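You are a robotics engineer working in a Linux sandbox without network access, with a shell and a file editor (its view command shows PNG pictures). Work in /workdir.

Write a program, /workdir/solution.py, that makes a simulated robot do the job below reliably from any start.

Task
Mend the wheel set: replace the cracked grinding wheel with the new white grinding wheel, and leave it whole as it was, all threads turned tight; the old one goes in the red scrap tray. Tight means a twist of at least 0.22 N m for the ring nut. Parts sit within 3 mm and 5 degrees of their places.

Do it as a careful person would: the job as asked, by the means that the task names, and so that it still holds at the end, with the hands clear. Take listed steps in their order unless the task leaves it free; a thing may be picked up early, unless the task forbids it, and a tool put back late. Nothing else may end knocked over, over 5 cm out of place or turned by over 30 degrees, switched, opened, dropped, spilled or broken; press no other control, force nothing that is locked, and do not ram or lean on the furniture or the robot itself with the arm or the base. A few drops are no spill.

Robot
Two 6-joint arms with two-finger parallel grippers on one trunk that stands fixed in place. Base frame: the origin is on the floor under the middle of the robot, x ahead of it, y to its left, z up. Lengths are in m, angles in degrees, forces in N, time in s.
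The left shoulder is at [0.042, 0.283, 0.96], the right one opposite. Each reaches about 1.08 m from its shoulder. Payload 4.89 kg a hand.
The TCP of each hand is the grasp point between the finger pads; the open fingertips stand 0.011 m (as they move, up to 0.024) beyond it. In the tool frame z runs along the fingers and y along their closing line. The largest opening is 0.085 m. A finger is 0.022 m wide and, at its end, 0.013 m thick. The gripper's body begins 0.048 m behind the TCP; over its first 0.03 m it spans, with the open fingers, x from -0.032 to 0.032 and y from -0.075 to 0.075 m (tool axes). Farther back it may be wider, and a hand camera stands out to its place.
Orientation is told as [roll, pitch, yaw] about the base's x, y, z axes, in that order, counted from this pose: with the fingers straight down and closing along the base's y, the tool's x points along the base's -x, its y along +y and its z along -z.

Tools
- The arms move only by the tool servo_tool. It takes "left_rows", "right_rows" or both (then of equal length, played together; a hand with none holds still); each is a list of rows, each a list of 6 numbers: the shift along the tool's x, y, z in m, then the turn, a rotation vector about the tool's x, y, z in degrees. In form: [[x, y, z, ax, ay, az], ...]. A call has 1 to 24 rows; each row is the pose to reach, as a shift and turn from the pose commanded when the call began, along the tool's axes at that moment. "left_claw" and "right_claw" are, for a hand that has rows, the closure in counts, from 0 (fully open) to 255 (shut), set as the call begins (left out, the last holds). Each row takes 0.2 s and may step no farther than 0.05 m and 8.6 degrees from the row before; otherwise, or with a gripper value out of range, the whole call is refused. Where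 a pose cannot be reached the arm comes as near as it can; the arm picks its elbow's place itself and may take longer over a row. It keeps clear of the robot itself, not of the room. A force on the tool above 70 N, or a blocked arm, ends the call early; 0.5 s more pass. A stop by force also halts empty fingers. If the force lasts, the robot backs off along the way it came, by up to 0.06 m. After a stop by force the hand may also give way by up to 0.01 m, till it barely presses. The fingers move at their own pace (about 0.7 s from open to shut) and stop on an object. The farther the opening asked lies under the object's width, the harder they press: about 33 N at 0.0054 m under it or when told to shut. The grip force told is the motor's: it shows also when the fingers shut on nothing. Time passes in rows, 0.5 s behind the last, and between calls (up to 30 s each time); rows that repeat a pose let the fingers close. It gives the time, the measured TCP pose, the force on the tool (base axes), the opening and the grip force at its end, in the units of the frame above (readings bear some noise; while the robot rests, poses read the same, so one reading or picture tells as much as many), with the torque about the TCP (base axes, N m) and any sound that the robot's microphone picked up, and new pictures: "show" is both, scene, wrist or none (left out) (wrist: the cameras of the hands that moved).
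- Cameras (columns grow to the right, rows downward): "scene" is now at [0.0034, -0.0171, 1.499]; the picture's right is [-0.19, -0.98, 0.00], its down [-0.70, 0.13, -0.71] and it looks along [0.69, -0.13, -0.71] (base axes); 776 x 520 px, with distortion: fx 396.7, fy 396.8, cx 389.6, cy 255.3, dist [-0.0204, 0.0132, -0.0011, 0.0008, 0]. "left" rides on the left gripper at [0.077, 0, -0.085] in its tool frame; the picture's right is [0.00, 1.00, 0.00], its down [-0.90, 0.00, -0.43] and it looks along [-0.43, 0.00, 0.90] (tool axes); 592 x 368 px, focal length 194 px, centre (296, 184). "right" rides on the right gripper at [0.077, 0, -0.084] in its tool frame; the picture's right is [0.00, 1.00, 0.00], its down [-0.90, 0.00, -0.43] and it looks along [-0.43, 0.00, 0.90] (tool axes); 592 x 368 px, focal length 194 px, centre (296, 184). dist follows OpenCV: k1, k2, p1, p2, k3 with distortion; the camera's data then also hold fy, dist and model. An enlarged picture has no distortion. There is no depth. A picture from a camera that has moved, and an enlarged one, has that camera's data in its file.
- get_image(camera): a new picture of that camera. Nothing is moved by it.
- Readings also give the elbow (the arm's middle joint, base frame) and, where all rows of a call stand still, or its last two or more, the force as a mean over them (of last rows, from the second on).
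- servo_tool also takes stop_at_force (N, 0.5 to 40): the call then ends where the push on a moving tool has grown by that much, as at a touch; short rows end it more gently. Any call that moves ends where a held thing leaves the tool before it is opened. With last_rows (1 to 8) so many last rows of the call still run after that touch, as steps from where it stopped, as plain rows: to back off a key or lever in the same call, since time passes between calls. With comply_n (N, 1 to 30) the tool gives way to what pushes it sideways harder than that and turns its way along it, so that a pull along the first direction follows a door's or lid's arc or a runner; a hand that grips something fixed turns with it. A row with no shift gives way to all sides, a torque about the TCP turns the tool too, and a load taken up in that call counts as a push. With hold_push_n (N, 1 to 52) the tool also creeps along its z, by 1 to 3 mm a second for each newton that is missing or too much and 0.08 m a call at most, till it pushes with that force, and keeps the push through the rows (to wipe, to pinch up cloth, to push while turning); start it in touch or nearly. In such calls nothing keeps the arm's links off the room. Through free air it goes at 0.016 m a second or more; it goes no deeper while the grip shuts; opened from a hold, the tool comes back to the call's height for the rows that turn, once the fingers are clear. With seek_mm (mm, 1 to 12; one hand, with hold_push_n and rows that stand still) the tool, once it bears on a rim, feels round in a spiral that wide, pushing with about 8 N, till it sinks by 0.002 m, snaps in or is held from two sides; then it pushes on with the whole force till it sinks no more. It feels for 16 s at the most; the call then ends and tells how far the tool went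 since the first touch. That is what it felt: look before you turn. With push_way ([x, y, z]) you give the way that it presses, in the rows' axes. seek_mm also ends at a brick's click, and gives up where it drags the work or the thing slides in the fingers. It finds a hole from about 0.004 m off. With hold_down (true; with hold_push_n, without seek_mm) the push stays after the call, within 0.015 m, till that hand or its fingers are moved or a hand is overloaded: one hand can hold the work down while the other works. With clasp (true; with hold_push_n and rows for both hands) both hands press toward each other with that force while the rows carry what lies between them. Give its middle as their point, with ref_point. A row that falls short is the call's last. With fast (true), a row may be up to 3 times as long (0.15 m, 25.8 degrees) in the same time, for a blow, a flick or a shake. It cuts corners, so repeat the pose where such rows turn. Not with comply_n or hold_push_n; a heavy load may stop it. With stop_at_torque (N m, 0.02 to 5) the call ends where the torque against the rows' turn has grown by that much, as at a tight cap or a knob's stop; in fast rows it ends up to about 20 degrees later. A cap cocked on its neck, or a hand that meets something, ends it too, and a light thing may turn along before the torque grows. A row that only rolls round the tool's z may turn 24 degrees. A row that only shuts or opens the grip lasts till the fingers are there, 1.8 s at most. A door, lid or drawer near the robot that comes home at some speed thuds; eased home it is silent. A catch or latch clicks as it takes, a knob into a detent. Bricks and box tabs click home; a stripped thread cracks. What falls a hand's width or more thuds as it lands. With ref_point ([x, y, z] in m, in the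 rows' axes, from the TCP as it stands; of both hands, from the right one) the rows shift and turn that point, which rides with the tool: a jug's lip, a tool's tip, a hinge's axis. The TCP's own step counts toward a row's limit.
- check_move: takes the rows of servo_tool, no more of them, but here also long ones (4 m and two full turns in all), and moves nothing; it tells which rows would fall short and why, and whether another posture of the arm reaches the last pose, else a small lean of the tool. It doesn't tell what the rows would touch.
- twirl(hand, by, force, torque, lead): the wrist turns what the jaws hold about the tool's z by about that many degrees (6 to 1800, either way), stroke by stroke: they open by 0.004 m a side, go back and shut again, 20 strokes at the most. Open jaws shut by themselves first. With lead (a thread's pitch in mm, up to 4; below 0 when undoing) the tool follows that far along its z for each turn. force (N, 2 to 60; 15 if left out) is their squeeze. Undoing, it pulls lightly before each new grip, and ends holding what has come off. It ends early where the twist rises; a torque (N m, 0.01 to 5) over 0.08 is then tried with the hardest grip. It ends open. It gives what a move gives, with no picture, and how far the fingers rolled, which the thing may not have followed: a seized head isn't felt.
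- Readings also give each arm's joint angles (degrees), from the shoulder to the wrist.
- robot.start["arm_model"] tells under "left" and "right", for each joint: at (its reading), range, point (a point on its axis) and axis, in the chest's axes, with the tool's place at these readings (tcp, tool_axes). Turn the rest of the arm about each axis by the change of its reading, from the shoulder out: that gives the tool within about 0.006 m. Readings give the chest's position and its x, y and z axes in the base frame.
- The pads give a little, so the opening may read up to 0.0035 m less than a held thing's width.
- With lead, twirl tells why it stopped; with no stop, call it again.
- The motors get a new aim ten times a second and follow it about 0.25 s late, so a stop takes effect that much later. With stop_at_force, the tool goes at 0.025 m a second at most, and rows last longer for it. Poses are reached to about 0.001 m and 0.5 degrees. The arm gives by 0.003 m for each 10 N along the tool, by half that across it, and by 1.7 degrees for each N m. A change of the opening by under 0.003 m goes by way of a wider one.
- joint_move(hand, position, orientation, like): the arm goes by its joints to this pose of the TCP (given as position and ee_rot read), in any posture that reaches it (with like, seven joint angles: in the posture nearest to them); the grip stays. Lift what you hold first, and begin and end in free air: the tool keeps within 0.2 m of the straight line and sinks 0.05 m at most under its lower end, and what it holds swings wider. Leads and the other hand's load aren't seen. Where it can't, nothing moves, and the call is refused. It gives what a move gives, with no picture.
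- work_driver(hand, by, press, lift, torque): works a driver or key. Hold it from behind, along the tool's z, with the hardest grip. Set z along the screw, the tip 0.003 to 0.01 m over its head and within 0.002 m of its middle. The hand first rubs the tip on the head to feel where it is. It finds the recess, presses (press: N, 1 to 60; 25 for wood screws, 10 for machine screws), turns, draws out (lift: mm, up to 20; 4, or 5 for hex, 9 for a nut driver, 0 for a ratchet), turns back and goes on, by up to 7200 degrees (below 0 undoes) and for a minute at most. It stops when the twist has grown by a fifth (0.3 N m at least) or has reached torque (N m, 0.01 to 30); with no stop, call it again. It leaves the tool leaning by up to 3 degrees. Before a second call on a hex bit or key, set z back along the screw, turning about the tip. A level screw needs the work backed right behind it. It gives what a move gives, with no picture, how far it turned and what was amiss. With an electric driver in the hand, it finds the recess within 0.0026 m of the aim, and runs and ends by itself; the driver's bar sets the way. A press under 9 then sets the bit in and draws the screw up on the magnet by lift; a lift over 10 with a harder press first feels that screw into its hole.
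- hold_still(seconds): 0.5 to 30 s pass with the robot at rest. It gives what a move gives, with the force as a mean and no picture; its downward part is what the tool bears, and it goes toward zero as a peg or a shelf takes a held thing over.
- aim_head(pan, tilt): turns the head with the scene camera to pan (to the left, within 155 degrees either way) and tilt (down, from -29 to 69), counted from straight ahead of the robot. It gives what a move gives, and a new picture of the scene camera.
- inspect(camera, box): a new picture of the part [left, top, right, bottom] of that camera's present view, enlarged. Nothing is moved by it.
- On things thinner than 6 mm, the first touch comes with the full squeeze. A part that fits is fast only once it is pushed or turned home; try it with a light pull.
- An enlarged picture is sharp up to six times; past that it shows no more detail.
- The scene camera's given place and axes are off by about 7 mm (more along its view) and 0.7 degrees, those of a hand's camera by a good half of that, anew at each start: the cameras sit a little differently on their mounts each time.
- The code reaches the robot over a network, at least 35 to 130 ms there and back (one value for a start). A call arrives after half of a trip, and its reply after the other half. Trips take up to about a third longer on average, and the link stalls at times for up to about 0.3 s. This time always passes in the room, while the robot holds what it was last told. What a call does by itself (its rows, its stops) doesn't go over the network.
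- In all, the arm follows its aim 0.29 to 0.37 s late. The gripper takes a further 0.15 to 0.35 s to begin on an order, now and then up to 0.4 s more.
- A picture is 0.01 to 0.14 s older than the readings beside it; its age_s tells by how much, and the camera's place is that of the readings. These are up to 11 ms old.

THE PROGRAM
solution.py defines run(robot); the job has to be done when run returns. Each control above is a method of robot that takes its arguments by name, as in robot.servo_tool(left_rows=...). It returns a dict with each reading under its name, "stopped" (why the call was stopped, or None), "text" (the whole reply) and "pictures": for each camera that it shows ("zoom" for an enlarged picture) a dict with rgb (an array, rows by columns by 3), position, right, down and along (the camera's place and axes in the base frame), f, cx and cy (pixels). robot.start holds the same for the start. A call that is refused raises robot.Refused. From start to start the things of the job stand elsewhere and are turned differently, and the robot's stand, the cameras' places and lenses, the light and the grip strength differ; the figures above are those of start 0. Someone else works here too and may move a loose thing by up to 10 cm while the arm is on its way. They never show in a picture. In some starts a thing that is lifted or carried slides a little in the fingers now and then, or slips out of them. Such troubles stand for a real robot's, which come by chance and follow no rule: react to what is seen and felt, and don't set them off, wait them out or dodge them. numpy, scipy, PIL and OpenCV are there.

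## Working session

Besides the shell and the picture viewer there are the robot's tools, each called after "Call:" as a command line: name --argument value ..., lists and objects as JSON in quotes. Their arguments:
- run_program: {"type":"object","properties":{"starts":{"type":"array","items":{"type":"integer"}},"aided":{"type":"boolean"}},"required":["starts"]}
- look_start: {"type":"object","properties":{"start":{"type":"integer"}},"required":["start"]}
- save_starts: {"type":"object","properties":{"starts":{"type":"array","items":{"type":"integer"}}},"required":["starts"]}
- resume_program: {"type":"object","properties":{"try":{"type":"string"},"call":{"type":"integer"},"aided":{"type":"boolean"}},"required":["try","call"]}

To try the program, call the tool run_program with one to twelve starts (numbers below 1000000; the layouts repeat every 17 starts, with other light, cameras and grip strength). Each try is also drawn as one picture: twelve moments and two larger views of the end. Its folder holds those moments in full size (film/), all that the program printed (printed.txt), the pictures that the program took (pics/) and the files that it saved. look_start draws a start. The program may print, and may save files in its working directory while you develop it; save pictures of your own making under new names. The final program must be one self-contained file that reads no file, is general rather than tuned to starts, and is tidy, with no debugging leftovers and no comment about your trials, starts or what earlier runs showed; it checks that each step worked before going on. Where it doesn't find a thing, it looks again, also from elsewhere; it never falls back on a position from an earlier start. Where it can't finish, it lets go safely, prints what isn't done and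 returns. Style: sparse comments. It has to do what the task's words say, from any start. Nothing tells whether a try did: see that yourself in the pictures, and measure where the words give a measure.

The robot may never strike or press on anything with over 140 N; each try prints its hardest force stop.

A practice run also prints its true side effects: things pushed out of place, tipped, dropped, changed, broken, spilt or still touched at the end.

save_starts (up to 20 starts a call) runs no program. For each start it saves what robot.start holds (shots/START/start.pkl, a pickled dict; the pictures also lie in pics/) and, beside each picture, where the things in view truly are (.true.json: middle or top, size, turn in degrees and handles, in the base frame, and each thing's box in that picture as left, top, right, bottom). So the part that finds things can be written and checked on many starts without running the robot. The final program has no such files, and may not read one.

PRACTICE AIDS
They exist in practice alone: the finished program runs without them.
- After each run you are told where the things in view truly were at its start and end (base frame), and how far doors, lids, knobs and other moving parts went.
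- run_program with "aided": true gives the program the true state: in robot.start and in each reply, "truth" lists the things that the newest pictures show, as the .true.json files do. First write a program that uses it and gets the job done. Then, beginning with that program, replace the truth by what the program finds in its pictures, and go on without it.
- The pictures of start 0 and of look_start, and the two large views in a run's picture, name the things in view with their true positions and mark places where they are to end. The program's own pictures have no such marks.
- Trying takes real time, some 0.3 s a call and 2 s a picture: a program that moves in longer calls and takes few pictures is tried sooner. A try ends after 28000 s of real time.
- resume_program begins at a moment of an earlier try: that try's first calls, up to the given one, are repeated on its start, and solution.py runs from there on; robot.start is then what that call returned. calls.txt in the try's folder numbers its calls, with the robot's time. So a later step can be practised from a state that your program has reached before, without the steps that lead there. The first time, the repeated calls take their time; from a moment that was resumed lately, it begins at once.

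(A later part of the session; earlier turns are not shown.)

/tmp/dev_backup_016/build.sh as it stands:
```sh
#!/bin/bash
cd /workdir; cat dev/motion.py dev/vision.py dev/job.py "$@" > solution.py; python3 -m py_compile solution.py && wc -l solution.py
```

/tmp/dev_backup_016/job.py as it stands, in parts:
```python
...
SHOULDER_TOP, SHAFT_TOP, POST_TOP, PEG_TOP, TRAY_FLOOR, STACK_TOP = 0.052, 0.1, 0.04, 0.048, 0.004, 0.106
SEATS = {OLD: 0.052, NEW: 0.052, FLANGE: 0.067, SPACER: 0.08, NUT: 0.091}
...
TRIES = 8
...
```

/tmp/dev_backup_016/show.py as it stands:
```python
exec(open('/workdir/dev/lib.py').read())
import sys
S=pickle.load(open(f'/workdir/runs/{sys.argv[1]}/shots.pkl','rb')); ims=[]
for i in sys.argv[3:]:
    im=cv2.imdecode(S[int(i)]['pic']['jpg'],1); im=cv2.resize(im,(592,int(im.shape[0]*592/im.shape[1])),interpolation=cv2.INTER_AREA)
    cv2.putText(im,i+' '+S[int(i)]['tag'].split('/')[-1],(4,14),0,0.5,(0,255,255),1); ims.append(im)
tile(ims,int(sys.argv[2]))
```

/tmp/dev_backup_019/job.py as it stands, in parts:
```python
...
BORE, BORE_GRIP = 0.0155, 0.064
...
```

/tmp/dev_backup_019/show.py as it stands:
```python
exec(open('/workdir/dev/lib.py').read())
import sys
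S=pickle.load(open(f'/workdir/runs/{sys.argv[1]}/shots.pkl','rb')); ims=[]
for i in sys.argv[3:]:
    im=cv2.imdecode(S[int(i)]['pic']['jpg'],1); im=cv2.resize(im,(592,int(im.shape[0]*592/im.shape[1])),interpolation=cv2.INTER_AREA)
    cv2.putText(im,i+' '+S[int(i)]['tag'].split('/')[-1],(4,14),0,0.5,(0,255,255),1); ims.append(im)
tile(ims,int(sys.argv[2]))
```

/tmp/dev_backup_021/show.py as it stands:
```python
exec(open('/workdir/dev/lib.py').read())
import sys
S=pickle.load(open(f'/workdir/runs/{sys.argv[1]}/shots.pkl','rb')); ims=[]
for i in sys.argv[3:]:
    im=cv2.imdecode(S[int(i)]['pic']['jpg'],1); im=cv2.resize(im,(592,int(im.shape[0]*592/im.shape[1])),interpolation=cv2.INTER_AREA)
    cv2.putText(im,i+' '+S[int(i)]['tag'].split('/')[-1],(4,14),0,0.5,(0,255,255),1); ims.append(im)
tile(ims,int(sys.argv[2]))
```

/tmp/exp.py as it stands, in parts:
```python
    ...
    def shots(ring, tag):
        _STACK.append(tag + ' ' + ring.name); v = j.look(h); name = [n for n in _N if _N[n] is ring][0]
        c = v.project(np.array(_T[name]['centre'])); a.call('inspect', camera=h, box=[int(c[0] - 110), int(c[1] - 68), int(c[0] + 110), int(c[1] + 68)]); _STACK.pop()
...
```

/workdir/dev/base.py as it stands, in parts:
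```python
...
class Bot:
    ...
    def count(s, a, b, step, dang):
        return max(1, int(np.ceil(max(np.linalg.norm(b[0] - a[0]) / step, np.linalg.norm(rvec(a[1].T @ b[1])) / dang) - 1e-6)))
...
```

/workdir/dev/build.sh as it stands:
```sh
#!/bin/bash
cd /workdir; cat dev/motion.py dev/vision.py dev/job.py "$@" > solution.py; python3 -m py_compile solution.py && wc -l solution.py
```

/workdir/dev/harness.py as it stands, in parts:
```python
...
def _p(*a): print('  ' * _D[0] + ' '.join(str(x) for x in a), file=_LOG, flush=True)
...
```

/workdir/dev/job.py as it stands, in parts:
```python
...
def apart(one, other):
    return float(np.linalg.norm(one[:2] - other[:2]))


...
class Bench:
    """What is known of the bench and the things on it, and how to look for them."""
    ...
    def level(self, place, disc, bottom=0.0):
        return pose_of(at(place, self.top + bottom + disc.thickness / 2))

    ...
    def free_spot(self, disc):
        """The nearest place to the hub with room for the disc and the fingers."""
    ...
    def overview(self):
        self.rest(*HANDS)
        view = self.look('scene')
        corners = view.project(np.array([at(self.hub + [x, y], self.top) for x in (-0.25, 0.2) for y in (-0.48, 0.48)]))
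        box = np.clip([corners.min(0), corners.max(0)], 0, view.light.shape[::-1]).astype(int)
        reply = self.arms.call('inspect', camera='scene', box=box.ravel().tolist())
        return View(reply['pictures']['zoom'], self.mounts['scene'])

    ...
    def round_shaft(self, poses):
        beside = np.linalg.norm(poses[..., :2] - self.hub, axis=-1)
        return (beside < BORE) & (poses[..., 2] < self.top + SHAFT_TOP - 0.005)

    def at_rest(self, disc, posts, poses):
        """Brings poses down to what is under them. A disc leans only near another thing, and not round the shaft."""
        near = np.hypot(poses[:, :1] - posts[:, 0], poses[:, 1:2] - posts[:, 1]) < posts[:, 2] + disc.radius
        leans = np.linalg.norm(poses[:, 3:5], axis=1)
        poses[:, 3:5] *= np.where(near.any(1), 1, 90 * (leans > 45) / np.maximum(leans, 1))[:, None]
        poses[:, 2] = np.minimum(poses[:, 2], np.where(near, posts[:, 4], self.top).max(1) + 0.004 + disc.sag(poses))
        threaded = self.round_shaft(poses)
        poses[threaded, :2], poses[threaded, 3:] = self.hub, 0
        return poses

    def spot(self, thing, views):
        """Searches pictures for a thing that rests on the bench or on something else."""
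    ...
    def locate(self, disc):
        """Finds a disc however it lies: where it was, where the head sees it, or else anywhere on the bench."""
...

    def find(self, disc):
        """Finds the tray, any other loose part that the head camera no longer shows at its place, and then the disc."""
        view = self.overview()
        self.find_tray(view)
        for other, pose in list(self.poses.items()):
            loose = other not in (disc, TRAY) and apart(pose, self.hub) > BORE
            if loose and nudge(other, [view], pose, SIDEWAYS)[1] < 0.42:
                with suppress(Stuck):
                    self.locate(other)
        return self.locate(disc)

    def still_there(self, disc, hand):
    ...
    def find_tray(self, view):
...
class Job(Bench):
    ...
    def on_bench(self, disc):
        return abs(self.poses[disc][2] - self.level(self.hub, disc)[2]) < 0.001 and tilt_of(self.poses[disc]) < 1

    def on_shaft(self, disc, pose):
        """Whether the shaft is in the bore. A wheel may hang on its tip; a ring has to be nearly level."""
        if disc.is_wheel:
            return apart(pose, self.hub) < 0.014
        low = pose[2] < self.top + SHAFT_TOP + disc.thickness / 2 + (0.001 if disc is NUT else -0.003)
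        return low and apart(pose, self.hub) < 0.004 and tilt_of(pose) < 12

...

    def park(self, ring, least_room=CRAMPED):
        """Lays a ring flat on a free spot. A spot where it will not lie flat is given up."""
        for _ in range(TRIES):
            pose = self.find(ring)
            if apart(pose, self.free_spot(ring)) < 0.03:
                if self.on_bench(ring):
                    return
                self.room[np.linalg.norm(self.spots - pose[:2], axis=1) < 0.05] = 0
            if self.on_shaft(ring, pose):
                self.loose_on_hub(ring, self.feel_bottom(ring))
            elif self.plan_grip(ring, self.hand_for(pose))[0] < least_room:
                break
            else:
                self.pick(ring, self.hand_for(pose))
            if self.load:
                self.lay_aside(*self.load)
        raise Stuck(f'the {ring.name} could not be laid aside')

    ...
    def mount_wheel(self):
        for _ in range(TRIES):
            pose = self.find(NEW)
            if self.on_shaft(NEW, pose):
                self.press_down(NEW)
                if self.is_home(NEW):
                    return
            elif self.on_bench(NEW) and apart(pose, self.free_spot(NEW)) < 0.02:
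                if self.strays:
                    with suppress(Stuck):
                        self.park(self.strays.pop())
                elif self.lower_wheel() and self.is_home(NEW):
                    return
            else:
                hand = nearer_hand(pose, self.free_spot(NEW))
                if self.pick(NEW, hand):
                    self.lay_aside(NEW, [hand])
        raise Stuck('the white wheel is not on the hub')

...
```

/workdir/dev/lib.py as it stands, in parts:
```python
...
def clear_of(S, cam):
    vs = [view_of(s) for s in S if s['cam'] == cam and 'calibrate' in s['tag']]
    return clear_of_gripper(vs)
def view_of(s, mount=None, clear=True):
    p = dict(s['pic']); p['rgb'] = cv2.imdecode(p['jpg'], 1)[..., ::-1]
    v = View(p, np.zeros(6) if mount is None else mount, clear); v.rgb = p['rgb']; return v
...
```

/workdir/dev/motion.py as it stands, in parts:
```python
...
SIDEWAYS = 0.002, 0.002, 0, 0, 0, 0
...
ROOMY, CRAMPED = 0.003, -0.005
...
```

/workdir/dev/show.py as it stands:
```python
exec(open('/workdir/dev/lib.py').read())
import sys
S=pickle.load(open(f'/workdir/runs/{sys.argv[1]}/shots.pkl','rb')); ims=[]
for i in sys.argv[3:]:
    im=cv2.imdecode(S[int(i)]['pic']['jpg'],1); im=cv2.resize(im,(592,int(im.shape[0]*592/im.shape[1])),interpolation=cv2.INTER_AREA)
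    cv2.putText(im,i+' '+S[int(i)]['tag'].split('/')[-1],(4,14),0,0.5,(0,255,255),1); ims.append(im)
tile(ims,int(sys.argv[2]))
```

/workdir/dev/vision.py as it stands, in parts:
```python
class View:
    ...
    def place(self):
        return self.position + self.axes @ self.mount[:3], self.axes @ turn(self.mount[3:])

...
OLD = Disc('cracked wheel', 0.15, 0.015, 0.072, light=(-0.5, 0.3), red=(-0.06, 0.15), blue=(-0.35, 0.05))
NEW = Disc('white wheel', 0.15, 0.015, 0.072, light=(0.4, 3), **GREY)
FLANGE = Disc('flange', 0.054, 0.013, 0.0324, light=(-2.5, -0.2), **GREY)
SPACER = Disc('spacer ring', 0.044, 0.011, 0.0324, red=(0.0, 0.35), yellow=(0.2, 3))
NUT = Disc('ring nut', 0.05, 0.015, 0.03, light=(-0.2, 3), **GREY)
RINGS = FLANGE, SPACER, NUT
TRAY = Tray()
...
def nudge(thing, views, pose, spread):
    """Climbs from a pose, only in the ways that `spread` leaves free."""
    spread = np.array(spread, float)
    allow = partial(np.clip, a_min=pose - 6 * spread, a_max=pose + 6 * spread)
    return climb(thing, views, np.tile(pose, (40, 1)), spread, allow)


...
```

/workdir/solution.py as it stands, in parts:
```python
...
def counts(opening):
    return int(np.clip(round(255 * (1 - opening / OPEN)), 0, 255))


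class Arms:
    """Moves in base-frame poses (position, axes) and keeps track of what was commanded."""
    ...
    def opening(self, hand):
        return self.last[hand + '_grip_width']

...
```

```bash
cd /workdir; cat runs/032_start119/printed.txt; grep -E "^ *(locate|=> locate|take_off|park|fit |mount_|scrap|pick |=> pick|=> still_there False|INJECT|lift_off|feel|=> screw_on)" runs/032_start119/trace.txt | cut -c1-130 | head -220
```

```text
The ring nut has slipped from the grip.
The ring nut is left for later.
The spacer ring has slipped from the grip.
The ring nut is not where it was seen.
The ring nut is not where it was seen.
Clearing the hub, since the ring nut is not to be found.
The spacer ring has slipped from the grip.
The ring nut is not where it was seen.
The ring nut is not where it was seen.
Stopped: the ring nut is not to be found. Not done: fit the ring nut, check the tray.
calls 4087 pics 968 time 11394.3
  feel 0.8344
    locate white wheel
      => locate [0.8176, -0.3091, 0.7674] t0.2 err [-0.4, 0.9, 0.4] tilt 0 [0.8176, -0.3091, 0.7674] t0.2
take_off ring nut
         INJECT carry ring nut row 8 of 22
  park ring nut 0.0030
      locate ring nut
        => locate [0.9324, -0.0615, 0.7469] t90.0 err [1131.4, 494.5, 721.9] tilt 90 [0.9324, -0.0615, 0.7469] t90.0
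  feel 0.8106
take_off spacer ring
         INJECT carry spacer ring row 9 of 18
  park spacer ring 0.0030
      locate ring nut
        => locate [0.9343, -0.0669, 0.7438] t90.0 err [1133.3, 489.1, 718.8] tilt 90 [0.9343, -0.0669, 0.7438] t90.0
      locate spacer ring
        => locate [0.7555, -0.1556, 0.7251] t0.0 err [-0.5, 0.4, 0.1] tilt 0 [0.7555, -0.1556, 0.7251] t0.0
    pick spacer ring right
      => pick True 
      locate ring nut
        => locate [0.9342, -0.0724, 0.7443] t90.0 err [1133.2, 483.6, 719.3] tilt 90 [0.9342, -0.0724, 0.7443] t90.0
      locate spacer ring
        => locate [0.7122, -0.2236, 0.7251] t0.0 err [-0.8, 1.4, 0.1] tilt 0 [0.7122, -0.2236, 0.7251] t0.0
take_off flange
  park flange 0.0030
      locate ring nut
      locate flange
        => locate [0.6434, -0.2695, 0.7261] t0.0 err [-0.6, 1.5, 0.1] tilt 0 [0.6434, -0.2695, 0.7261] t0.0
scrap_wheel 
    locate cracked wheel
      => locate [0.8175, -0.0692, 0.7791] t0.4 err [-0.5, 0.8, 0.1] tilt 0 [0.8175, -0.0692, 0.7791] t0.4
  lift_off cracked wheel
    locate cracked wheel
      => locate [0.6691, -0.0421, 0.7271] t0.0 err [-0.9, 0.9, 0.1] tilt 0 [0.6691, -0.0421, 0.7271] t0.0
  pick cracked wheel left
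    => pick True 
    locate cracked wheel
      => locate [0.8151, 0.1901, 0.731] t0.2 err [0.1, 0.1, 0.0] tilt 0 [0.8151, 0.1901, 0.731] t0.2
mount_wheel 
    locate white wheel
      => locate [0.8176, -0.309, 0.7672] t0.2 err [-0.4, 1.0, 0.2] tilt 0 [0.8176, -0.309, 0.7672] t0.2
  pick white wheel right
    => pick True 
    locate white wheel
      => locate [0.6676, -0.0435, 0.7271] t0.0 err [-0.4, 0.5, 0.1] tilt 0 [0.6676, -0.0435, 0.7271] t0.0
  park ring nut
      locate ring nut
        => locate [0.8177, -0.0691, 0.7585] t0.0 err [1016.7, 486.9, 733.5] tilt 90 [0.8177, -0.0691, 0.7585] t0.0
    feel 0.7660
      locate ring nut
        => locate [0.8177, -0.0691, 0.7572] t0.0 err [1016.7, 486.9, 732.2] tilt 90 [0.8177, -0.0691, 0.7572] t0.0
    feel 0.7647
      locate ring nut
        => locate [0.8177, -0.0691, 0.7572] t0.0 err [1016.7, 486.9, 732.2] tilt 90 [0.8177, -0.0691, 0.7572] t0.0
    feel 0.7647
      locate ring nut
        => locate [0.8177, -0.0691, 0.7574] t0.0 err [1016.7, 486.9, 732.4] tilt 90 [0.8177, -0.0691, 0.7574] t0.0
    feel 0.7649
      locate ring nut
        => locate [0.8177, -0.0691, 0.7568] t0.0 err [1016.7, 486.9, 731.8] tilt 90 [0.8177, -0.0691, 0.7568] t0.0
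    feel 0.7643
      locate ring nut
        => locate [0.8177, -0.0691, 0.7581] t0.0 err [1016.7, 486.9, 733.1] tilt 90 [0.8177, -0.0691, 0.7581] t0.0
    feel 0.7656
      locate ring nut
        => locate [0.8177, -0.0691, 0.7574] t0.0 err [1016.7, 486.9, 732.4] tilt 90 [0.8177, -0.0691, 0.7574] t0.0
    feel 0.7649
      locate ring nut
        => locate [0.8177, -0.0691, 0.7577] t0.0 err [1016.7, 486.9, 732.7] tilt 90 [0.8177, -0.0691, 0.7577] t0.0
    feel 0.7652
      locate ring nut
        => locate [0.8177, -0.0691, 0.7566] t0.0 err [1016.7, 486.9, 731.6] tilt 90 [0.8177, -0.0691, 0.7566] t0.0
    feel 0.7641
      locate ring nut
        => locate [0.8177, -0.0691, 0.7578] t0.0 err [1016.7, 486.9, 732.8] tilt 90 [0.8177, -0.0691, 0.7578] t0.0
    feel 0.7653
      locate ring nut
        => locate [0.8177, -0.0691, 0.7569] t0.0 err [1016.7, 486.9, 731.9] tilt 90 [0.8177, -0.0691, 0.7569] t0.0
    feel 0.7644
      locate ring nut
        => locate [0.8177, -0.0691, 0.7556] t0.0 err [1016.7, 486.9, 730.6] tilt 90 [0.8177, -0.0691, 0.7556] t0.0
    feel 0.7631
    locate white wheel
      => locate [0.6675, -0.0434, 0.7271] t0.0 err [-0.5, 0.6, 0.1] tilt 0 [0.6675, -0.0434, 0.7271] t0.0
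    feel 0.7866 -90 6
    feel 0.7866 0 6
fit flange
  mount_ring flange
      locate flange
        => locate [0.6434, -0.2694, 0.7261] t0.0 err [-0.6, 1.6, 0.1] tilt 0 [0.6434, -0.2694, 0.7261] t0.0
      pick flange right
        => pick True 
      feel 0.7996 -90 6
      feel 0.7996 0 6
fit spacer ring
  mount_ring spacer ring
      locate spacer ring
        => locate [0.712, -0.2238, 0.7251] t0.0 err [-1.0, 1.2, 0.1] tilt 0 [0.712, -0.2238, 0.7251] t0.0
      pick spacer ring right
        => pick True 
      feel 0.8106 -90 6
      feel 0.8106 0 6
fit ring nut
  mount_nut 
      locate ring nut
        => locate [0.9153, -0.0663, 0.7824] t6.3 err [1114.3, 489.7, 757.4] tilt 90 [0.9153, -0.0663, 0.7824] t6.3
      pick ring nut right
          => still_there False 
        => pick False 
      locate ring nut
        => locate [0.9342, -0.0629, 0.7453] t90.0 err [1133.2, 493.1, 720.3] tilt 90 [0.9342, -0.0629, 0.7453] t90.0
      pick ring nut right
        => pick False 
      locate ring nut
        => locate [0.8286, -0.0541, 0.8423] t24.2 err [1027.6, 501.9, 817.3] tilt 90 [0.8286, -0.0541, 0.8423] t24.2
      pick ring nut right
          => still_there False 
        => pick False 
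      locate ring nut
  feel 0.8106
  take_off spacer ring
    park spacer ring 0.0030
        locate spacer ring
          => locate [0.7118, -0.2233, 0.7251] t0.0 err [-0.2, 0.7, 0.1] tilt 0 [0.7118, -0.2233, 0.7251] t0.0
  take_off flange
    park flange 0.0030
        locate flange
          => locate [0.6974, -0.303, 0.7261] t0.0 err [-0.6, 1.0, 0.1] tilt 0 [0.6974, -0.303, 0.7261] t0.0
    locate white wheel
      => locate [0.8174, -0.0691, 0.7795] t0.4 err [-0.6, 0.9, 0.5] tilt 0 [0.8174, -0.0691, 0.7795] t0.4
  lift_off white wheel
    locate white wheel
      => locate [0.6678, -0.0425, 0.7271] t0.0 err [-0.2, 0.5, 0.1] tilt 0 [0.6678, -0.0425, 0.7271] t0.0
  mount_wheel 
      locate white wheel
        => locate [0.6677, -0.0425, 0.7271] t0.0 err [-0.3, 0.5, 0.1] tilt 0 [0.6677, -0.0425, 0.7271] t0.0
    park ring nut
        locate ring nut
          => locate [0.8177, -0.0691, 0.7572] t0.0 err [1016.7, 486.9, 732.2] tilt 90 [0.8177, -0.0691, 0.7572] t0.0
      feel 0.7647
        locate ring nut
          => locate [0.8177, -0.0691, 0.757] t0.0 err [1016.7, 486.9, 732.0] tilt 90 [0.8177, -0.0691, 0.757] t0.0
      feel 0.7645
        locate ring nut
          => locate [0.8177, -0.0691, 0.7569] t0.0 err [1016.7, 486.9, 731.9] tilt 90 [0.8177, -0.0691, 0.7569] t0.0
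      feel 0.7644
        locate ring nut
          => locate [0.8177, -0.0691, 0.7584] t0.0 err [1016.7, 486.9, 733.4] tilt 90 [0.8177, -0.0691, 0.7584] t0.0
      feel 0.7659
        locate ring nut
          => locate [0.8177, -0.0691, 0.7583] t0.0 err [1016.7, 486.9, 733.3] tilt 90 [0.8177, -0.0691, 0.7583] t0.0
      feel 0.7658
        locate ring nut
          => locate [0.8177, -0.0691, 0.7564] t0.0 err [1016.7, 486.9, 731.4] tilt 90 [0.8177, -0.0691, 0.7564] t0.0
      feel 0.7639
        locate ring nut
          => locate [0.8177, -0.0691, 0.7558] t0.0 err [1016.7, 486.9, 730.8] tilt 90 [0.8177, -0.0691, 0.7558] t0.0
      feel 0.7633
        locate ring nut
          => locate [0.8177, -0.0691, 0.7567] t0.0 err [1016.7, 486.9, 731.7] tilt 90 [0.8177, -0.0691, 0.7567] t0.0
      feel 0.7642
        locate ring nut
          => locate [0.8177, -0.0691, 0.7541] t0.0 err [1016.7, 486.9, 729.1] tilt 90 [0.8177, -0.0691, 0.7541] t0.0
      feel 0.7616
        locate ring nut
          => locate [0.8177, -0.0691, 0.7566] t0.0 err [1016.7, 486.9, 731.6] tilt 90 [0.8177, -0.0691, 0.7566] t0.0
      feel 0.7641
        locate ring nut
          => locate [0.8177, -0.0691, 0.7568] t0.0 err [1016.7, 486.9, 731.8] tilt 90 [0.8177, -0.0691, 0.7568] t0.0
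      feel 0.7643
        locate ring nut
          => locate [0.8177, -0.0691, 0.758] t0.0 err [1016.7, 486.9, 733.0] tilt 90 [0.8177, -0.0691, 0.758] t0.0
      feel 0.7655
      locate white wheel
        => locate [0.6677, -0.0427, 0.7271] t0.0 err [-0.3, 0.3, 0.1] tilt 0 [0.6677, -0.0427, 0.7271] t0.0
      feel 0.7866 -90 6
      feel 0.7866 0 6
  mount_ring flange
      locate flange
        => locate [0.6974, -0.3032, 0.7261] t0.0 err [-0.6, 0.8, 0.1] tilt 0 [0.6974, -0.3032, 0.7261] t0.0
      pick flange right
        => pick True 
      feel 0.7996 -90 6
      feel 0.7996 0 6
  mount_ring spacer ring
      locate spacer ring
        => locate [0.7117, -0.2234, 0.7251] t0.0 err [-0.3, 0.6, 0.1] tilt 0 [0.7117, -0.2234, 0.7251] t0.0
      pick spacer ring right
        => pick True 
      locate spacer ring
        => locate [0.7233, -0.2046, 0.7251] t0.0 err [-0.7, 1.4, 0.1] tilt 0 [0.7233, -0.2046, 0.7251] t0.0
      pick spacer ring right
        => pick True 
      feel 0.8106 -90 6
      feel 0.8106 0 6
  mount_nut 
      locate ring nut
        => locate [0.8418, -0.047, 0.8238] t19.5 err [1040.8, 509.0, 798.8] tilt 90 [0.8418, -0.047, 0.8238] t19.5
      pick ring nut right
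          => still_there False 
        => pick False 
      locate ring nut
        => locate [0.9136, -0.0649, 0.784] t2.8 err [1112.6, 491.1, 759.0] tilt 90 [0.9136, -0.0649, 0.784] t2.8
      pick ring nut right
          => still_there False 
        => pick False 
      locate ring nut
        => locate [0.9349, -0.0658, 0.7451] t90.0 err [1133.9, 490.2, 720.1] tilt 90 [0.9349, -0.0658, 0.7451] t90.0
      pick ring nut right
        => pick False 
      locate ring nut
```

```bash
cd /workdir; cat dev/lib.py; cat dev/hide.py dev/hook.py; grep -n -B14 -m1 "=> locate \[0.8177, -0.0691, 0.7585\]" runs/032_start119/trace.txt | cut -c1-170; grep -n -B14 -m1 "=> locate \[0.8178, -0.0205, 0.7621\]" runs/032_start78/trace.txt | cut -c1-170
```

```text
import pickle, json, time
exec(open('/workdir/dev/motion.py').read()); exec(open('/workdir/dev/vision.py').read())
def heading(d): return np.array([np.cos(np.radians(d)), np.sin(np.radians(d)), 0.0])
np.set_printoptions(precision=4, suppress=True, linewidth=200)
NAMES = {'cracked grinding wheel': OLD, 'white grinding wheel': NEW, 'wheel flange': FLANGE, 'spacer ring': SPACER, 'ring nut': NUT, 'red scrap tray': TRAY}
def clear_of(S, cam):
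    vs = [view_of(s) for s in S if s['cam'] == cam and 'calibrate' in s['tag']]
    return clear_of_gripper(vs)
def view_of(s, mount=None, clear=True):
    p = dict(s['pic']); p['rgb'] = cv2.imdecode(p['jpg'], 1)[..., ::-1]
    v = View(p, np.zeros(6) if mount is None else mount, clear); v.rgb = p['rgb']; return v
def draw(v, items, scale=2, box=None, edges=False):
    im = cv2.resize(np.ascontiguousarray(v.rgb[..., ::-1]), None, fx=scale, fy=scale, interpolation=cv2.INTER_CUBIC)
    def dot(px, col):
        for x, y in px:
            if abs(x) < 5000 and abs(y) < 5000: cv2.circle(im, (int((x + .5) * scale), int((y + .5) * scale)), 0, col, -1)
    if edges: dot(v.edges()[0], (0, 255, 255))
    for th, pose in items:
        if pose is None: continue
        if th is TRAY: pts = th.wall()
        else: pts = np.vstack([np.array([heading(a) for a in range(0, 360, 4)]) * r + UP * h for r, h, _ in th.circles()])
        dot(v.project(pts @ turn(pose[3:]).T + pose[:3]), (255, 0, 255))
    if box is not None: im = im[int(box[1] * scale):int(box[3] * scale), int(box[0] * scale):int(box[2] * scale)]
    return im
def tile(ims, cols, out='/tmp/m.png'):
    h = max(i.shape[0] for i in ims); w = max(i.shape[1] for i in ims)
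    W = np.zeros((h * ((len(ims) + cols - 1) // cols), w * cols, 3), np.uint8)
    for j, i in enumerate(ims): W[j // cols * h:j // cols * h + i.shape[0], j % cols * w:j % cols * w + i.shape[1]] = i
    cv2.imwrite(out, W)


# ---- practice only: misplaces rings behind the program's back ----
_H = dict(done=False)
def _mode(job):
    if 'mode' not in _H:
        rng = np.random.default_rng([7, int(1e4 * abs(job.arms.robot.start['left_position'][0])), int(1e4 * abs(job.arms.robot.start['right_position'][1]))])
        _H.update(mode=['under', 'under', 'blind', 'shift'][rng.integers(4)], ring=RINGS[rng.integers(3)], way=rng.uniform(0, 2 * np.pi)); print('PRACTICE', _H['mode'], _H['ring'].name)
    return _H['mode']
def _misplace(job, goal, yaw):
    ring = _H['ring']; _H['done'] = True; belief = job.find(ring).copy(); _p('   INJECT misplace', ring.name, goal)
    for _ in range(4):
        if job.pick(ring, job.hand) and job.carry(ring, [job.hand], goal, yaw):
            job.shift([job.hand], UP * (goal[2] - job.poses[ring][2] - 0.002), step=0.002, rest=1, stop_at_force=4); job.let_go(ring, [job.hand]); break
        if job.load: job.set_down(*job.load)
        job.find(ring)
    job.poses[ring] = belief
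_lower, _scrap, _spot = Job.lower_wheel, Job.scrap_wheel, Bench.spot
def _lower2(self):
    if _mode(self) == 'under' and not _H['done']:
        ring = _H['ring']; side = SIDE[self.hand]
        _misplace(self, self.level(self.hub + [0, side * (0.024 + ring.radius)], ring, 0.012), 90 * side); self.locate(NEW)
    return _lower(self)
def _scrap2(self):
    if _mode(self) == 'shift' and not _H['done']:
        _misplace(self, self.level(self.hub + [-0.15, 0.07 * SIDE[self.hand]], _H['ring']), 0)
    return _scrap(self)
def _spot2(self, thing, views):
    if _mode(self) == 'blind' and thing is _H['ring'] and apart(self.poses[OLD], self.hub) < 0.01: return self.level(self.hub, thing), 0.0
    return _spot(self, thing, views)
Job.lower_wheel, Job.scrap_wheel, Bench.spot = _lower2, _scrap2, _spot2


# ---- practice only: measures the twist that the nut holds ----
def _HOOK(job):
    arms, hand = job.arms, job.hand
    if NUT not in job.poses or not job.on_shaft(NUT, job.poses[NUT]): return
    if not job.grip_on_hub(NUT, job.top + SEATS[NUT], -60): return
    out = []
    for _ in range(16):
        arms.roll(hand, -3.0, rest=2); out.append(round(arms.last[hand + '_wrist_torque'][2], 2))
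    print('undo torque', out)
    job.let_go(NUT, [hand]); job.rest(*HANDS)
822-         pic 286 scene
823-         pic 287 scene
824-         search scrap tray ([0.8149, 0.1901, 0.7366] t0.0, 0.8455) err [-3.1, 0.1, 1.6] tilt 0
825-         nudge cracked wheel ([0.8148, 0.1915, 0.731] t0.2, 0.6367) err [-0.2, 1.5, 0.0] tilt 0
826-         nudge flange ([0.6414, -0.269, 0.7261] t0.0, 0.6465) err [-2.6, 2.0, 0.1] tilt 0
827-         nudge spacer ring ([0.7094, -0.2234, 0.7251] t0.0, 0.7799) err [-3.6, 1.6, 0.1] tilt 0
828-         nudge white wheel ([0.668, -0.0425, 0.7271] t0.0, 0.8897) err [-0.0, 1.5, 0.1] tilt 0
829-      locate ring nut
830-           pic 288 scene
831-           pic 289 scene
832-           search ring nut ([0.7801, -0.0647, 0.7984] t2.9, 0.5700) err [979.1, 491.3, 773.4] tilt 90
833-           pic 290 right
834-           pic 291 right
835-           search ring nut ([0.8177, -0.0691, 0.7585] t0.0, 0.5753) err [1016.7, 486.9, 733.5] tilt 90
836:        => locate [0.8177, -0.0691, 0.7585] t0.0 err [1016.7, 486.9, 733.5] tilt 90 [0.8177, -0.0691, 0.7585] t0.0
507-       nudge ring nut ([0.7144, -0.1765, 0.7271] t0.0, 0.3055) err [2.4, -0.5, 0.1] tilt 0
508-    locate ring nut
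509-         pic 99 right
510-         pic 100 right
511-         search ring nut ([0.7138, -0.1953, 0.737] t19.7, 0.2808) err [1.8, -19.3, 10.0] tilt 0
512-         pic 101 right
513-         search ring nut ([0.7139, -0.1958, 0.7371] t19.4, 0.2738) err [1.9, -19.8, 10.1] tilt 0
514-         fit_edges ring nut [0.7158, -0.1977, 0.7367] t20.8 err [3.8, -21.7, 9.7] tilt 0
515-         pic 102 scene
516-         pic 103 scene
517-         search ring nut ([0.778, -0.0196, 0.8002] t3.4, 0.5690) err [66.0, 156.4, 73.2] tilt 0
518-         pic 104 right
519-         pic 105 right
520-         search ring nut ([0.8178, -0.0205, 0.7621] t0.0, 0.5539) err [105.8, 155.5, 35.1] tilt 0
521:      => locate [0.8178, -0.0205, 0.7621] t0.0 err [105.8, 155.5, 35.1] tilt 0 [0.8178, -0.0205, 0.7621] t0.0
```

```bash
cd /workdir; python3 dev/show.py 032_start119 2 290 291 289 && cp /tmp/m.png /tmp/m1.png; python3 dev/show.py 032_start78 2 99 100 101 103
```

```text
(no output)
```

View /tmp/m1.png

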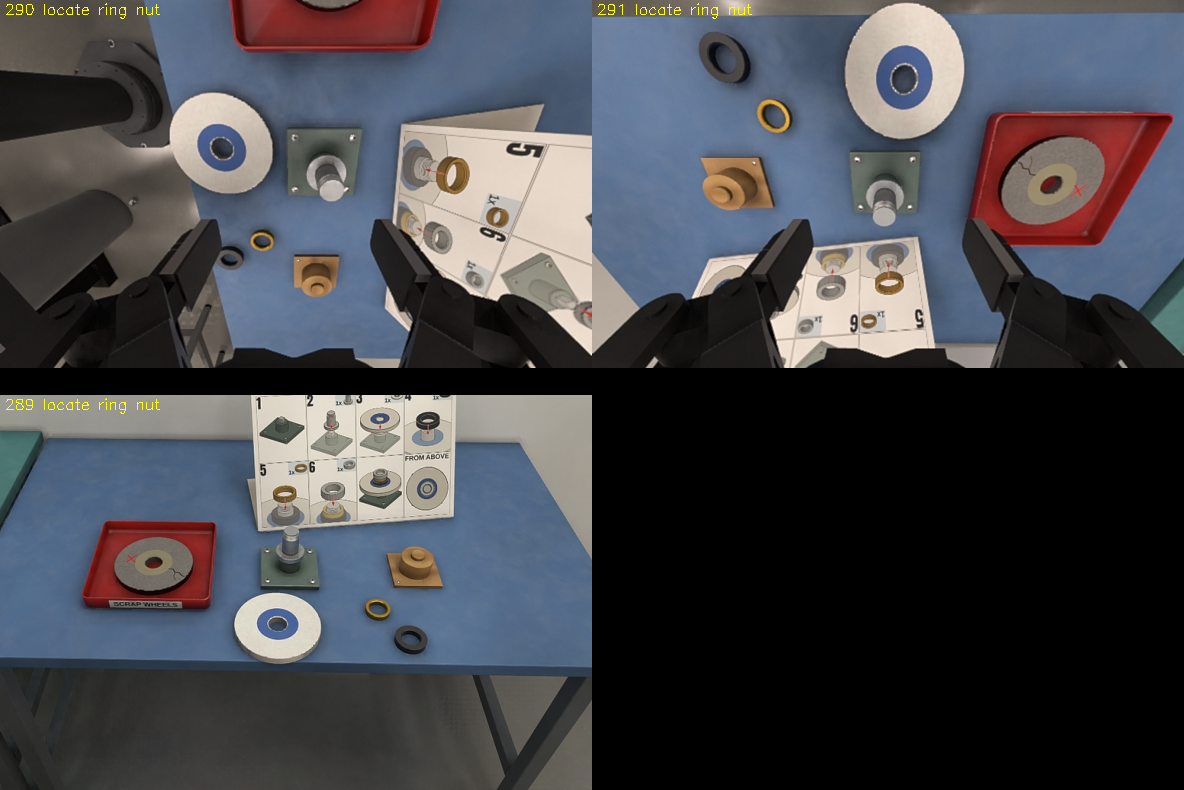

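View /tmp/m.png

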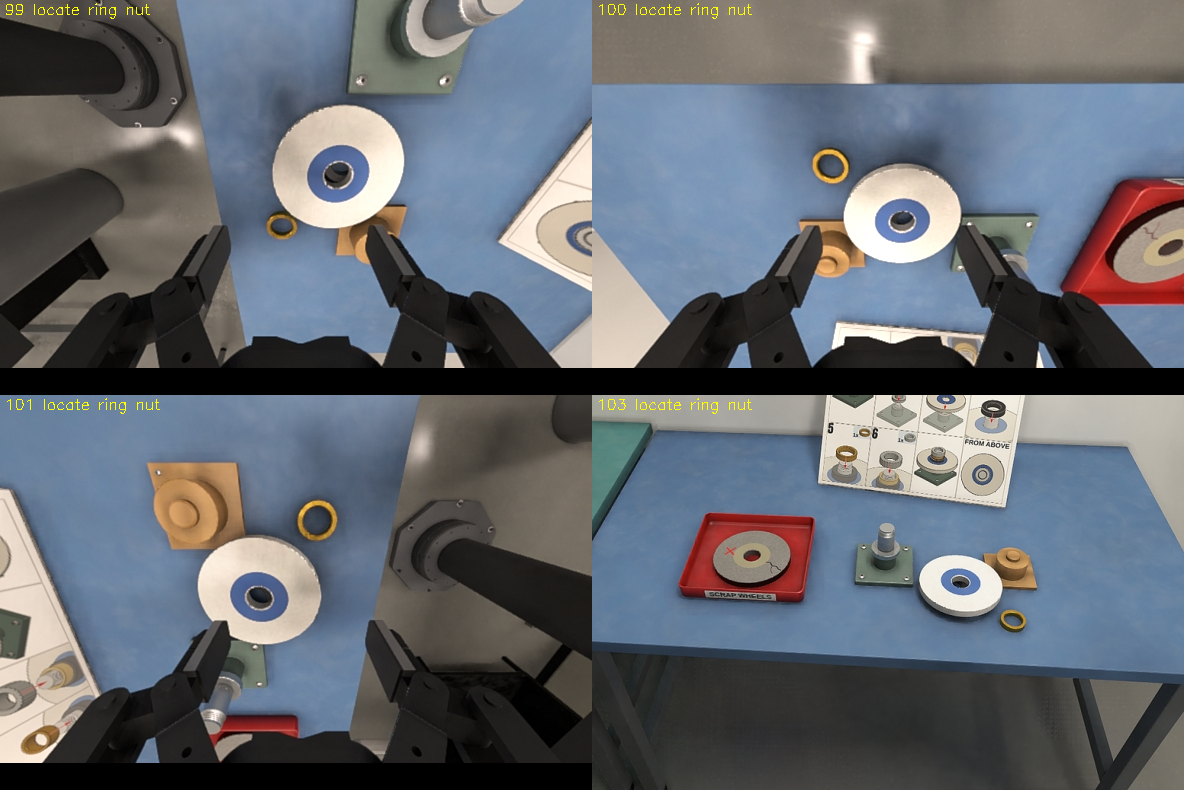

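```bash
cd /workdir; cp dev/job.py dev/job_032.py; python3 - <<'E'
p='dev/job.py'; s=open(p).read()
def rep(a,b):
    global s
    assert s.count(a)==1,(a,s.count(a)); s=s.replace(a,b)
rep("""        poses[threaded, :2], poses[threaded, 3:] = self.hub, 0
""","""        lowest = self.level(self.hub, disc, SEATS[NUT] if disc is NUT else SHOULDER_TOP)[2]
        poses[threaded, :2], poses[threaded, 3:] = self.hub, 0
        poses[threaded, 2] = np.maximum(poses[threaded, 2], lowest)
""")
rep('''    def find(self, disc):
        """Finds the tray, any other loose part that the head camera no longer shows at its place, and then the disc."""
        view = self.overview()
        self.find_tray(view)
        for other, pose in list(self.poses.items()):
            loose = other not in (disc, TRAY) and apart(pose, self.hub) > BORE
            if loose and nudge(other, [view], pose, SIDEWAYS)[1] < 0.42:
                with suppress(Stuck):
                    self.locate(other)
        return self.locate(disc)
''','''    def in_the_open(self, disc):
        """Whether a part was seen for sure off the hub, where no wheel hides it."""
        pose = self.poses[disc]
        wheels = [self.poses[wheel] for wheel in (OLD, NEW) if wheel in self.poses and wheel is not disc]
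        hidden = any(apart(pose, wheel) < NEW.radius + disc.radius and wheel[2] > pose[2] for wheel in wheels)
        return apart(pose, self.hub) > BORE and not hidden and disc not in self.guesses

    def find(self, disc):
        """Finds the tray and the disc, and any other part that the head camera no longer shows at its place."""
        view = self.overview()
        self.find_tray(view)
        pose = self.locate(disc)
        for other in (OLD, NEW, *RINGS):
            if other is not disc and other in self.poses and self.in_the_open(other):
                if nudge(other, [view], self.poses[other], SIDEWAYS)[1] < 0.42:
                    with suppress(Stuck):
                        self.locate(other)
        return pose
''')
rep('''    def park(self, ring, least_room=CRAMPED):
        """Lays a ring flat on a free spot. A spot where it will not lie flat is given up."""
        for _ in range(TRIES):
            pose = self.find(ring)
            if apart(pose, self.free_spot(ring)) < 0.03:
                if self.on_bench(ring):
                    return
                self.room[np.linalg.norm(self.spots - pose[:2], axis=1) < 0.05] = 0
            if self.on_shaft(ring, pose):
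''','''    def is_parked(self, disc):
        """Whether a part lies flat on its free spot. A spot where it will not lie flat is given up."""
        pose = self.poses[disc]
        there = apart(pose, self.free_spot(disc)) < (0.02 if disc.is_wheel else 0.03)
        if there and not self.on_bench(disc):
            self.room[np.linalg.norm(self.spots - pose[:2], axis=1) < 0.03] = 0
        return there and self.on_bench(disc)

    def park(self, ring, least_room=CRAMPED):
        for _ in range(TRIES):
            pose = self.find(ring)
            if self.is_parked(ring):
                return
            if self.on_shaft(ring, pose):
''')
rep('''            elif self.on_bench(NEW) and apart(pose, self.free_spot(NEW)) < 0.02:
''','''            elif self.is_parked(NEW):
''')
open(p,'w').write(s)
E
cat > /tmp/t_hub.py <<'E'
exec(open('/workdir/dev/lib.py').read()); exec(open('/workdir/dev/job.py').read())
def bench(S, s):
    b = Bench.__new__(Bench); b.hub, b.top, b.stand = s['hub'], s['top'], s['stand']
    N = {t.name: t for t in (OLD, NEW, FLANGE, SPACER, NUT, TRAY)}
    b.poses = {N[k]: v for k, v in s['poses'].items()}; return b
for run, groups in (('032_start119', [(289,), (290, 291)]), ('032_start78', [(103,), (104, 105)])):
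    S = pickle.load(open(f'/workdir/runs/{run}/shots.pkl', 'rb'))
    for g in groups:
        b = bench(S, S[g[0]]); vs = [view_of(S[i], S[i]['mount'], True if S[i]['cam'] == 'scene' else clear_of(S, S[i]['cam'])) for i in g]
        for d in (NUT, FLANGE):
            t = time.time(); pose, sc = b.spot(d, vs); print(run, g, d.name, pose.round(4), round(sc, 3), 'hub', b.hub.round(4), round(time.time() - t, 1))
E
python3 /tmp/t_hub.py
```

```text
032_start119 (289,) ring nut [ 0.7792 -0.0646  0.7995  1.6225 -2.9485  0.    ] 0.57 hub [ 0.8177 -0.0691] 3.0
032_start119 (289,) flange [ 0.6423 -0.2694  0.7251  0.      0.      0.    ] 0.651 hub [ 0.8177 -0.0691] 2.3
032_start119 (290, 291) ring nut [  0.8326  -0.0736   0.7405   1.4157 -38.6856   0.    ] 0.513 hub [ 0.8177 -0.0691] 5.4
032_start119 (290, 291) flange [ 0.6425 -0.2693  0.7251 -0.      0.      0.    ] 0.561 hub [ 0.8177 -0.0691] 4.5
032_start78 (103,) ring nut [ 0.778  -0.0196  0.8003  2.3473 -2.3925  0.    ] 0.57 hub [ 0.8178 -0.0205] 2.5
032_start78 (103,) flange [  0.7399  -0.1569   0.7467 -14.9194 -87.5228   0.    ] 0.425 hub [ 0.8178 -0.0205] 2.0
032_start78 (104, 105) ring nut [  0.8285  -0.0316   0.7385 -33.0492  -0.8074   0.    ] 0.472 hub [ 0.8178 -0.0205] 4.1
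032_start78 (104, 105) flange [ 0.8072 -0.0083  0.7714 15.805   3.9136  0.    ] 0.3 hub [ 0.8178 -0.0205] 4.2
```

```bash
cd /workdir; python3 - <<'E'
p='dev/job.py'; s=open(p).read()
def rep(a,b):
    global s
    assert s.count(a)==1,(a,s.count(a)); s=s.replace(a,b)
rep("""        threaded = self.round_shaft(poses)
        lowest = self.level(self.hub, disc, SEATS[NUT] if disc is NUT else SHOULDER_TOP)[2]
        poses[threaded, :2], poses[threaded, 3:] = self.hub, 0
        poses[threaded, 2] = np.maximum(poses[threaded, 2], lowest)
""","""        threaded, over_hub = self.round_shaft(poses), np.linalg.norm(poses[:, :2] - self.hub, axis=1) < 0.032
        lowest = self.level(self.hub, disc, SEATS[NUT] if disc is NUT else SHOULDER_TOP)[2]
        poses[threaded, :2], poses[threaded, 3:] = self.hub, 0
        poses[over_hub, 2] = np.maximum(poses[over_hub, 2], lowest)
""")
open(p,'w').write(s)
E
python3 /tmp/t_hub.py
```

```text
032_start119 (289,) ring nut [ 0.7791 -0.0648  0.7997  0.1971 -3.1777  0.    ] 0.568 hub [ 0.8177 -0.0691] 3.3
032_start119 (289,) flange [ 0.6423 -0.2694  0.7251  0.      0.      0.    ] 0.65 hub [ 0.8177 -0.0691] 2.4
032_start119 (290, 291) ring nut [ 0.9477 -0.0432  0.7301  0.      0.      0.    ] 0.41 hub [ 0.8177 -0.0691] 5.0
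032_start119 (290, 291) flange [ 0.6426 -0.2693  0.7251  0.      0.      0.    ] 0.561 hub [ 0.8177 -0.0691] 3.2
032_start78 (103,) ring nut [ 0.7788 -0.0199  0.7994  1.0964 -2.2674  0.    ] 0.569 hub [ 0.8178 -0.0205] 2.7
032_start78 (103,) flange [  0.7371  -0.1556   0.7462 -10.0146 -81.2953   0.    ] 0.447 hub [ 0.8178 -0.0205] 2.1
032_start78 (104, 105) ring nut [  0.8092  -0.0526   0.749   46.5495 -37.9253   0.    ] 0.443 hub [ 0.8178 -0.0205] 4.6
032_start78 (104, 105) flange [ 0.8042 -0.008   0.7781 18.4568  9.2314  0.    ] 0.0 hub [ 0.8178 -0.0205] 5.0
```

```bash
cd /workdir; sed -i 's/self.room\[np.linalg.norm(self.spots - pose\[:2\], axis=1) < 0.03\] = 0/self.room[np.linalg.norm(self.spots - pose[:2], axis=1) < 0.05] = 0/' dev/job.py
cat > dev/inject_wheel.py <<'E'


# ---- practice only: lets go of the white wheel while it is carried over the parked rings ----
_play = Arms.play; _INJ = dict(n=0, rng=None)
def _play2(self, paths, claws=None, **options):
    hands = list(paths); rows = len(paths[hands[0]])
    if _INJ['rng'] is None: _INJ['rng'] = np.random.default_rng([3, int(1e4 * abs(self.robot.start['left_position'][0])), int(1e4 * abs(self.robot.start['right_position'][1]))])
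    rng = _INJ['rng']
    if _STACK and _STACK[-1].startswith('carry white') and len(hands) == 1 and sys._getframe(1).f_code.co_name == 'carry' and _INJ['n'] < 1:
        _INJ['n'] += 1; k = max(1, int(rows * rng.uniform(0.3, 0.7)))
        stopped = _play(self, {h: p[:k] for h, p in paths.items()})
        if stopped: return stopped
        _p('   INJECT', _STACK[-1], 'row', k, 'of', rows)
        h = hands[0]; _play(self, {h: [self.aim[h]]}, {h: counts(self.opening(h) + 0.012)}); _play(self, {h: [self.aim[h]]}, {h: 255})
        return 'the held thing left the tool'
    return _play(self, paths, claws, **options)
Arms.play = _play2
E
dev/build.sh; python3 dev/lint.py; awk 'length>120' solution.py; dev/build.sh dev/harness.py dev/inject_wheel.py
```

```text
1352 solution.py
undefined []
unused globals [None, 'run', '_']
unused attrs {'yellow'}
sag {'poses'}
outline {'ups'}
1437 solution.py
```

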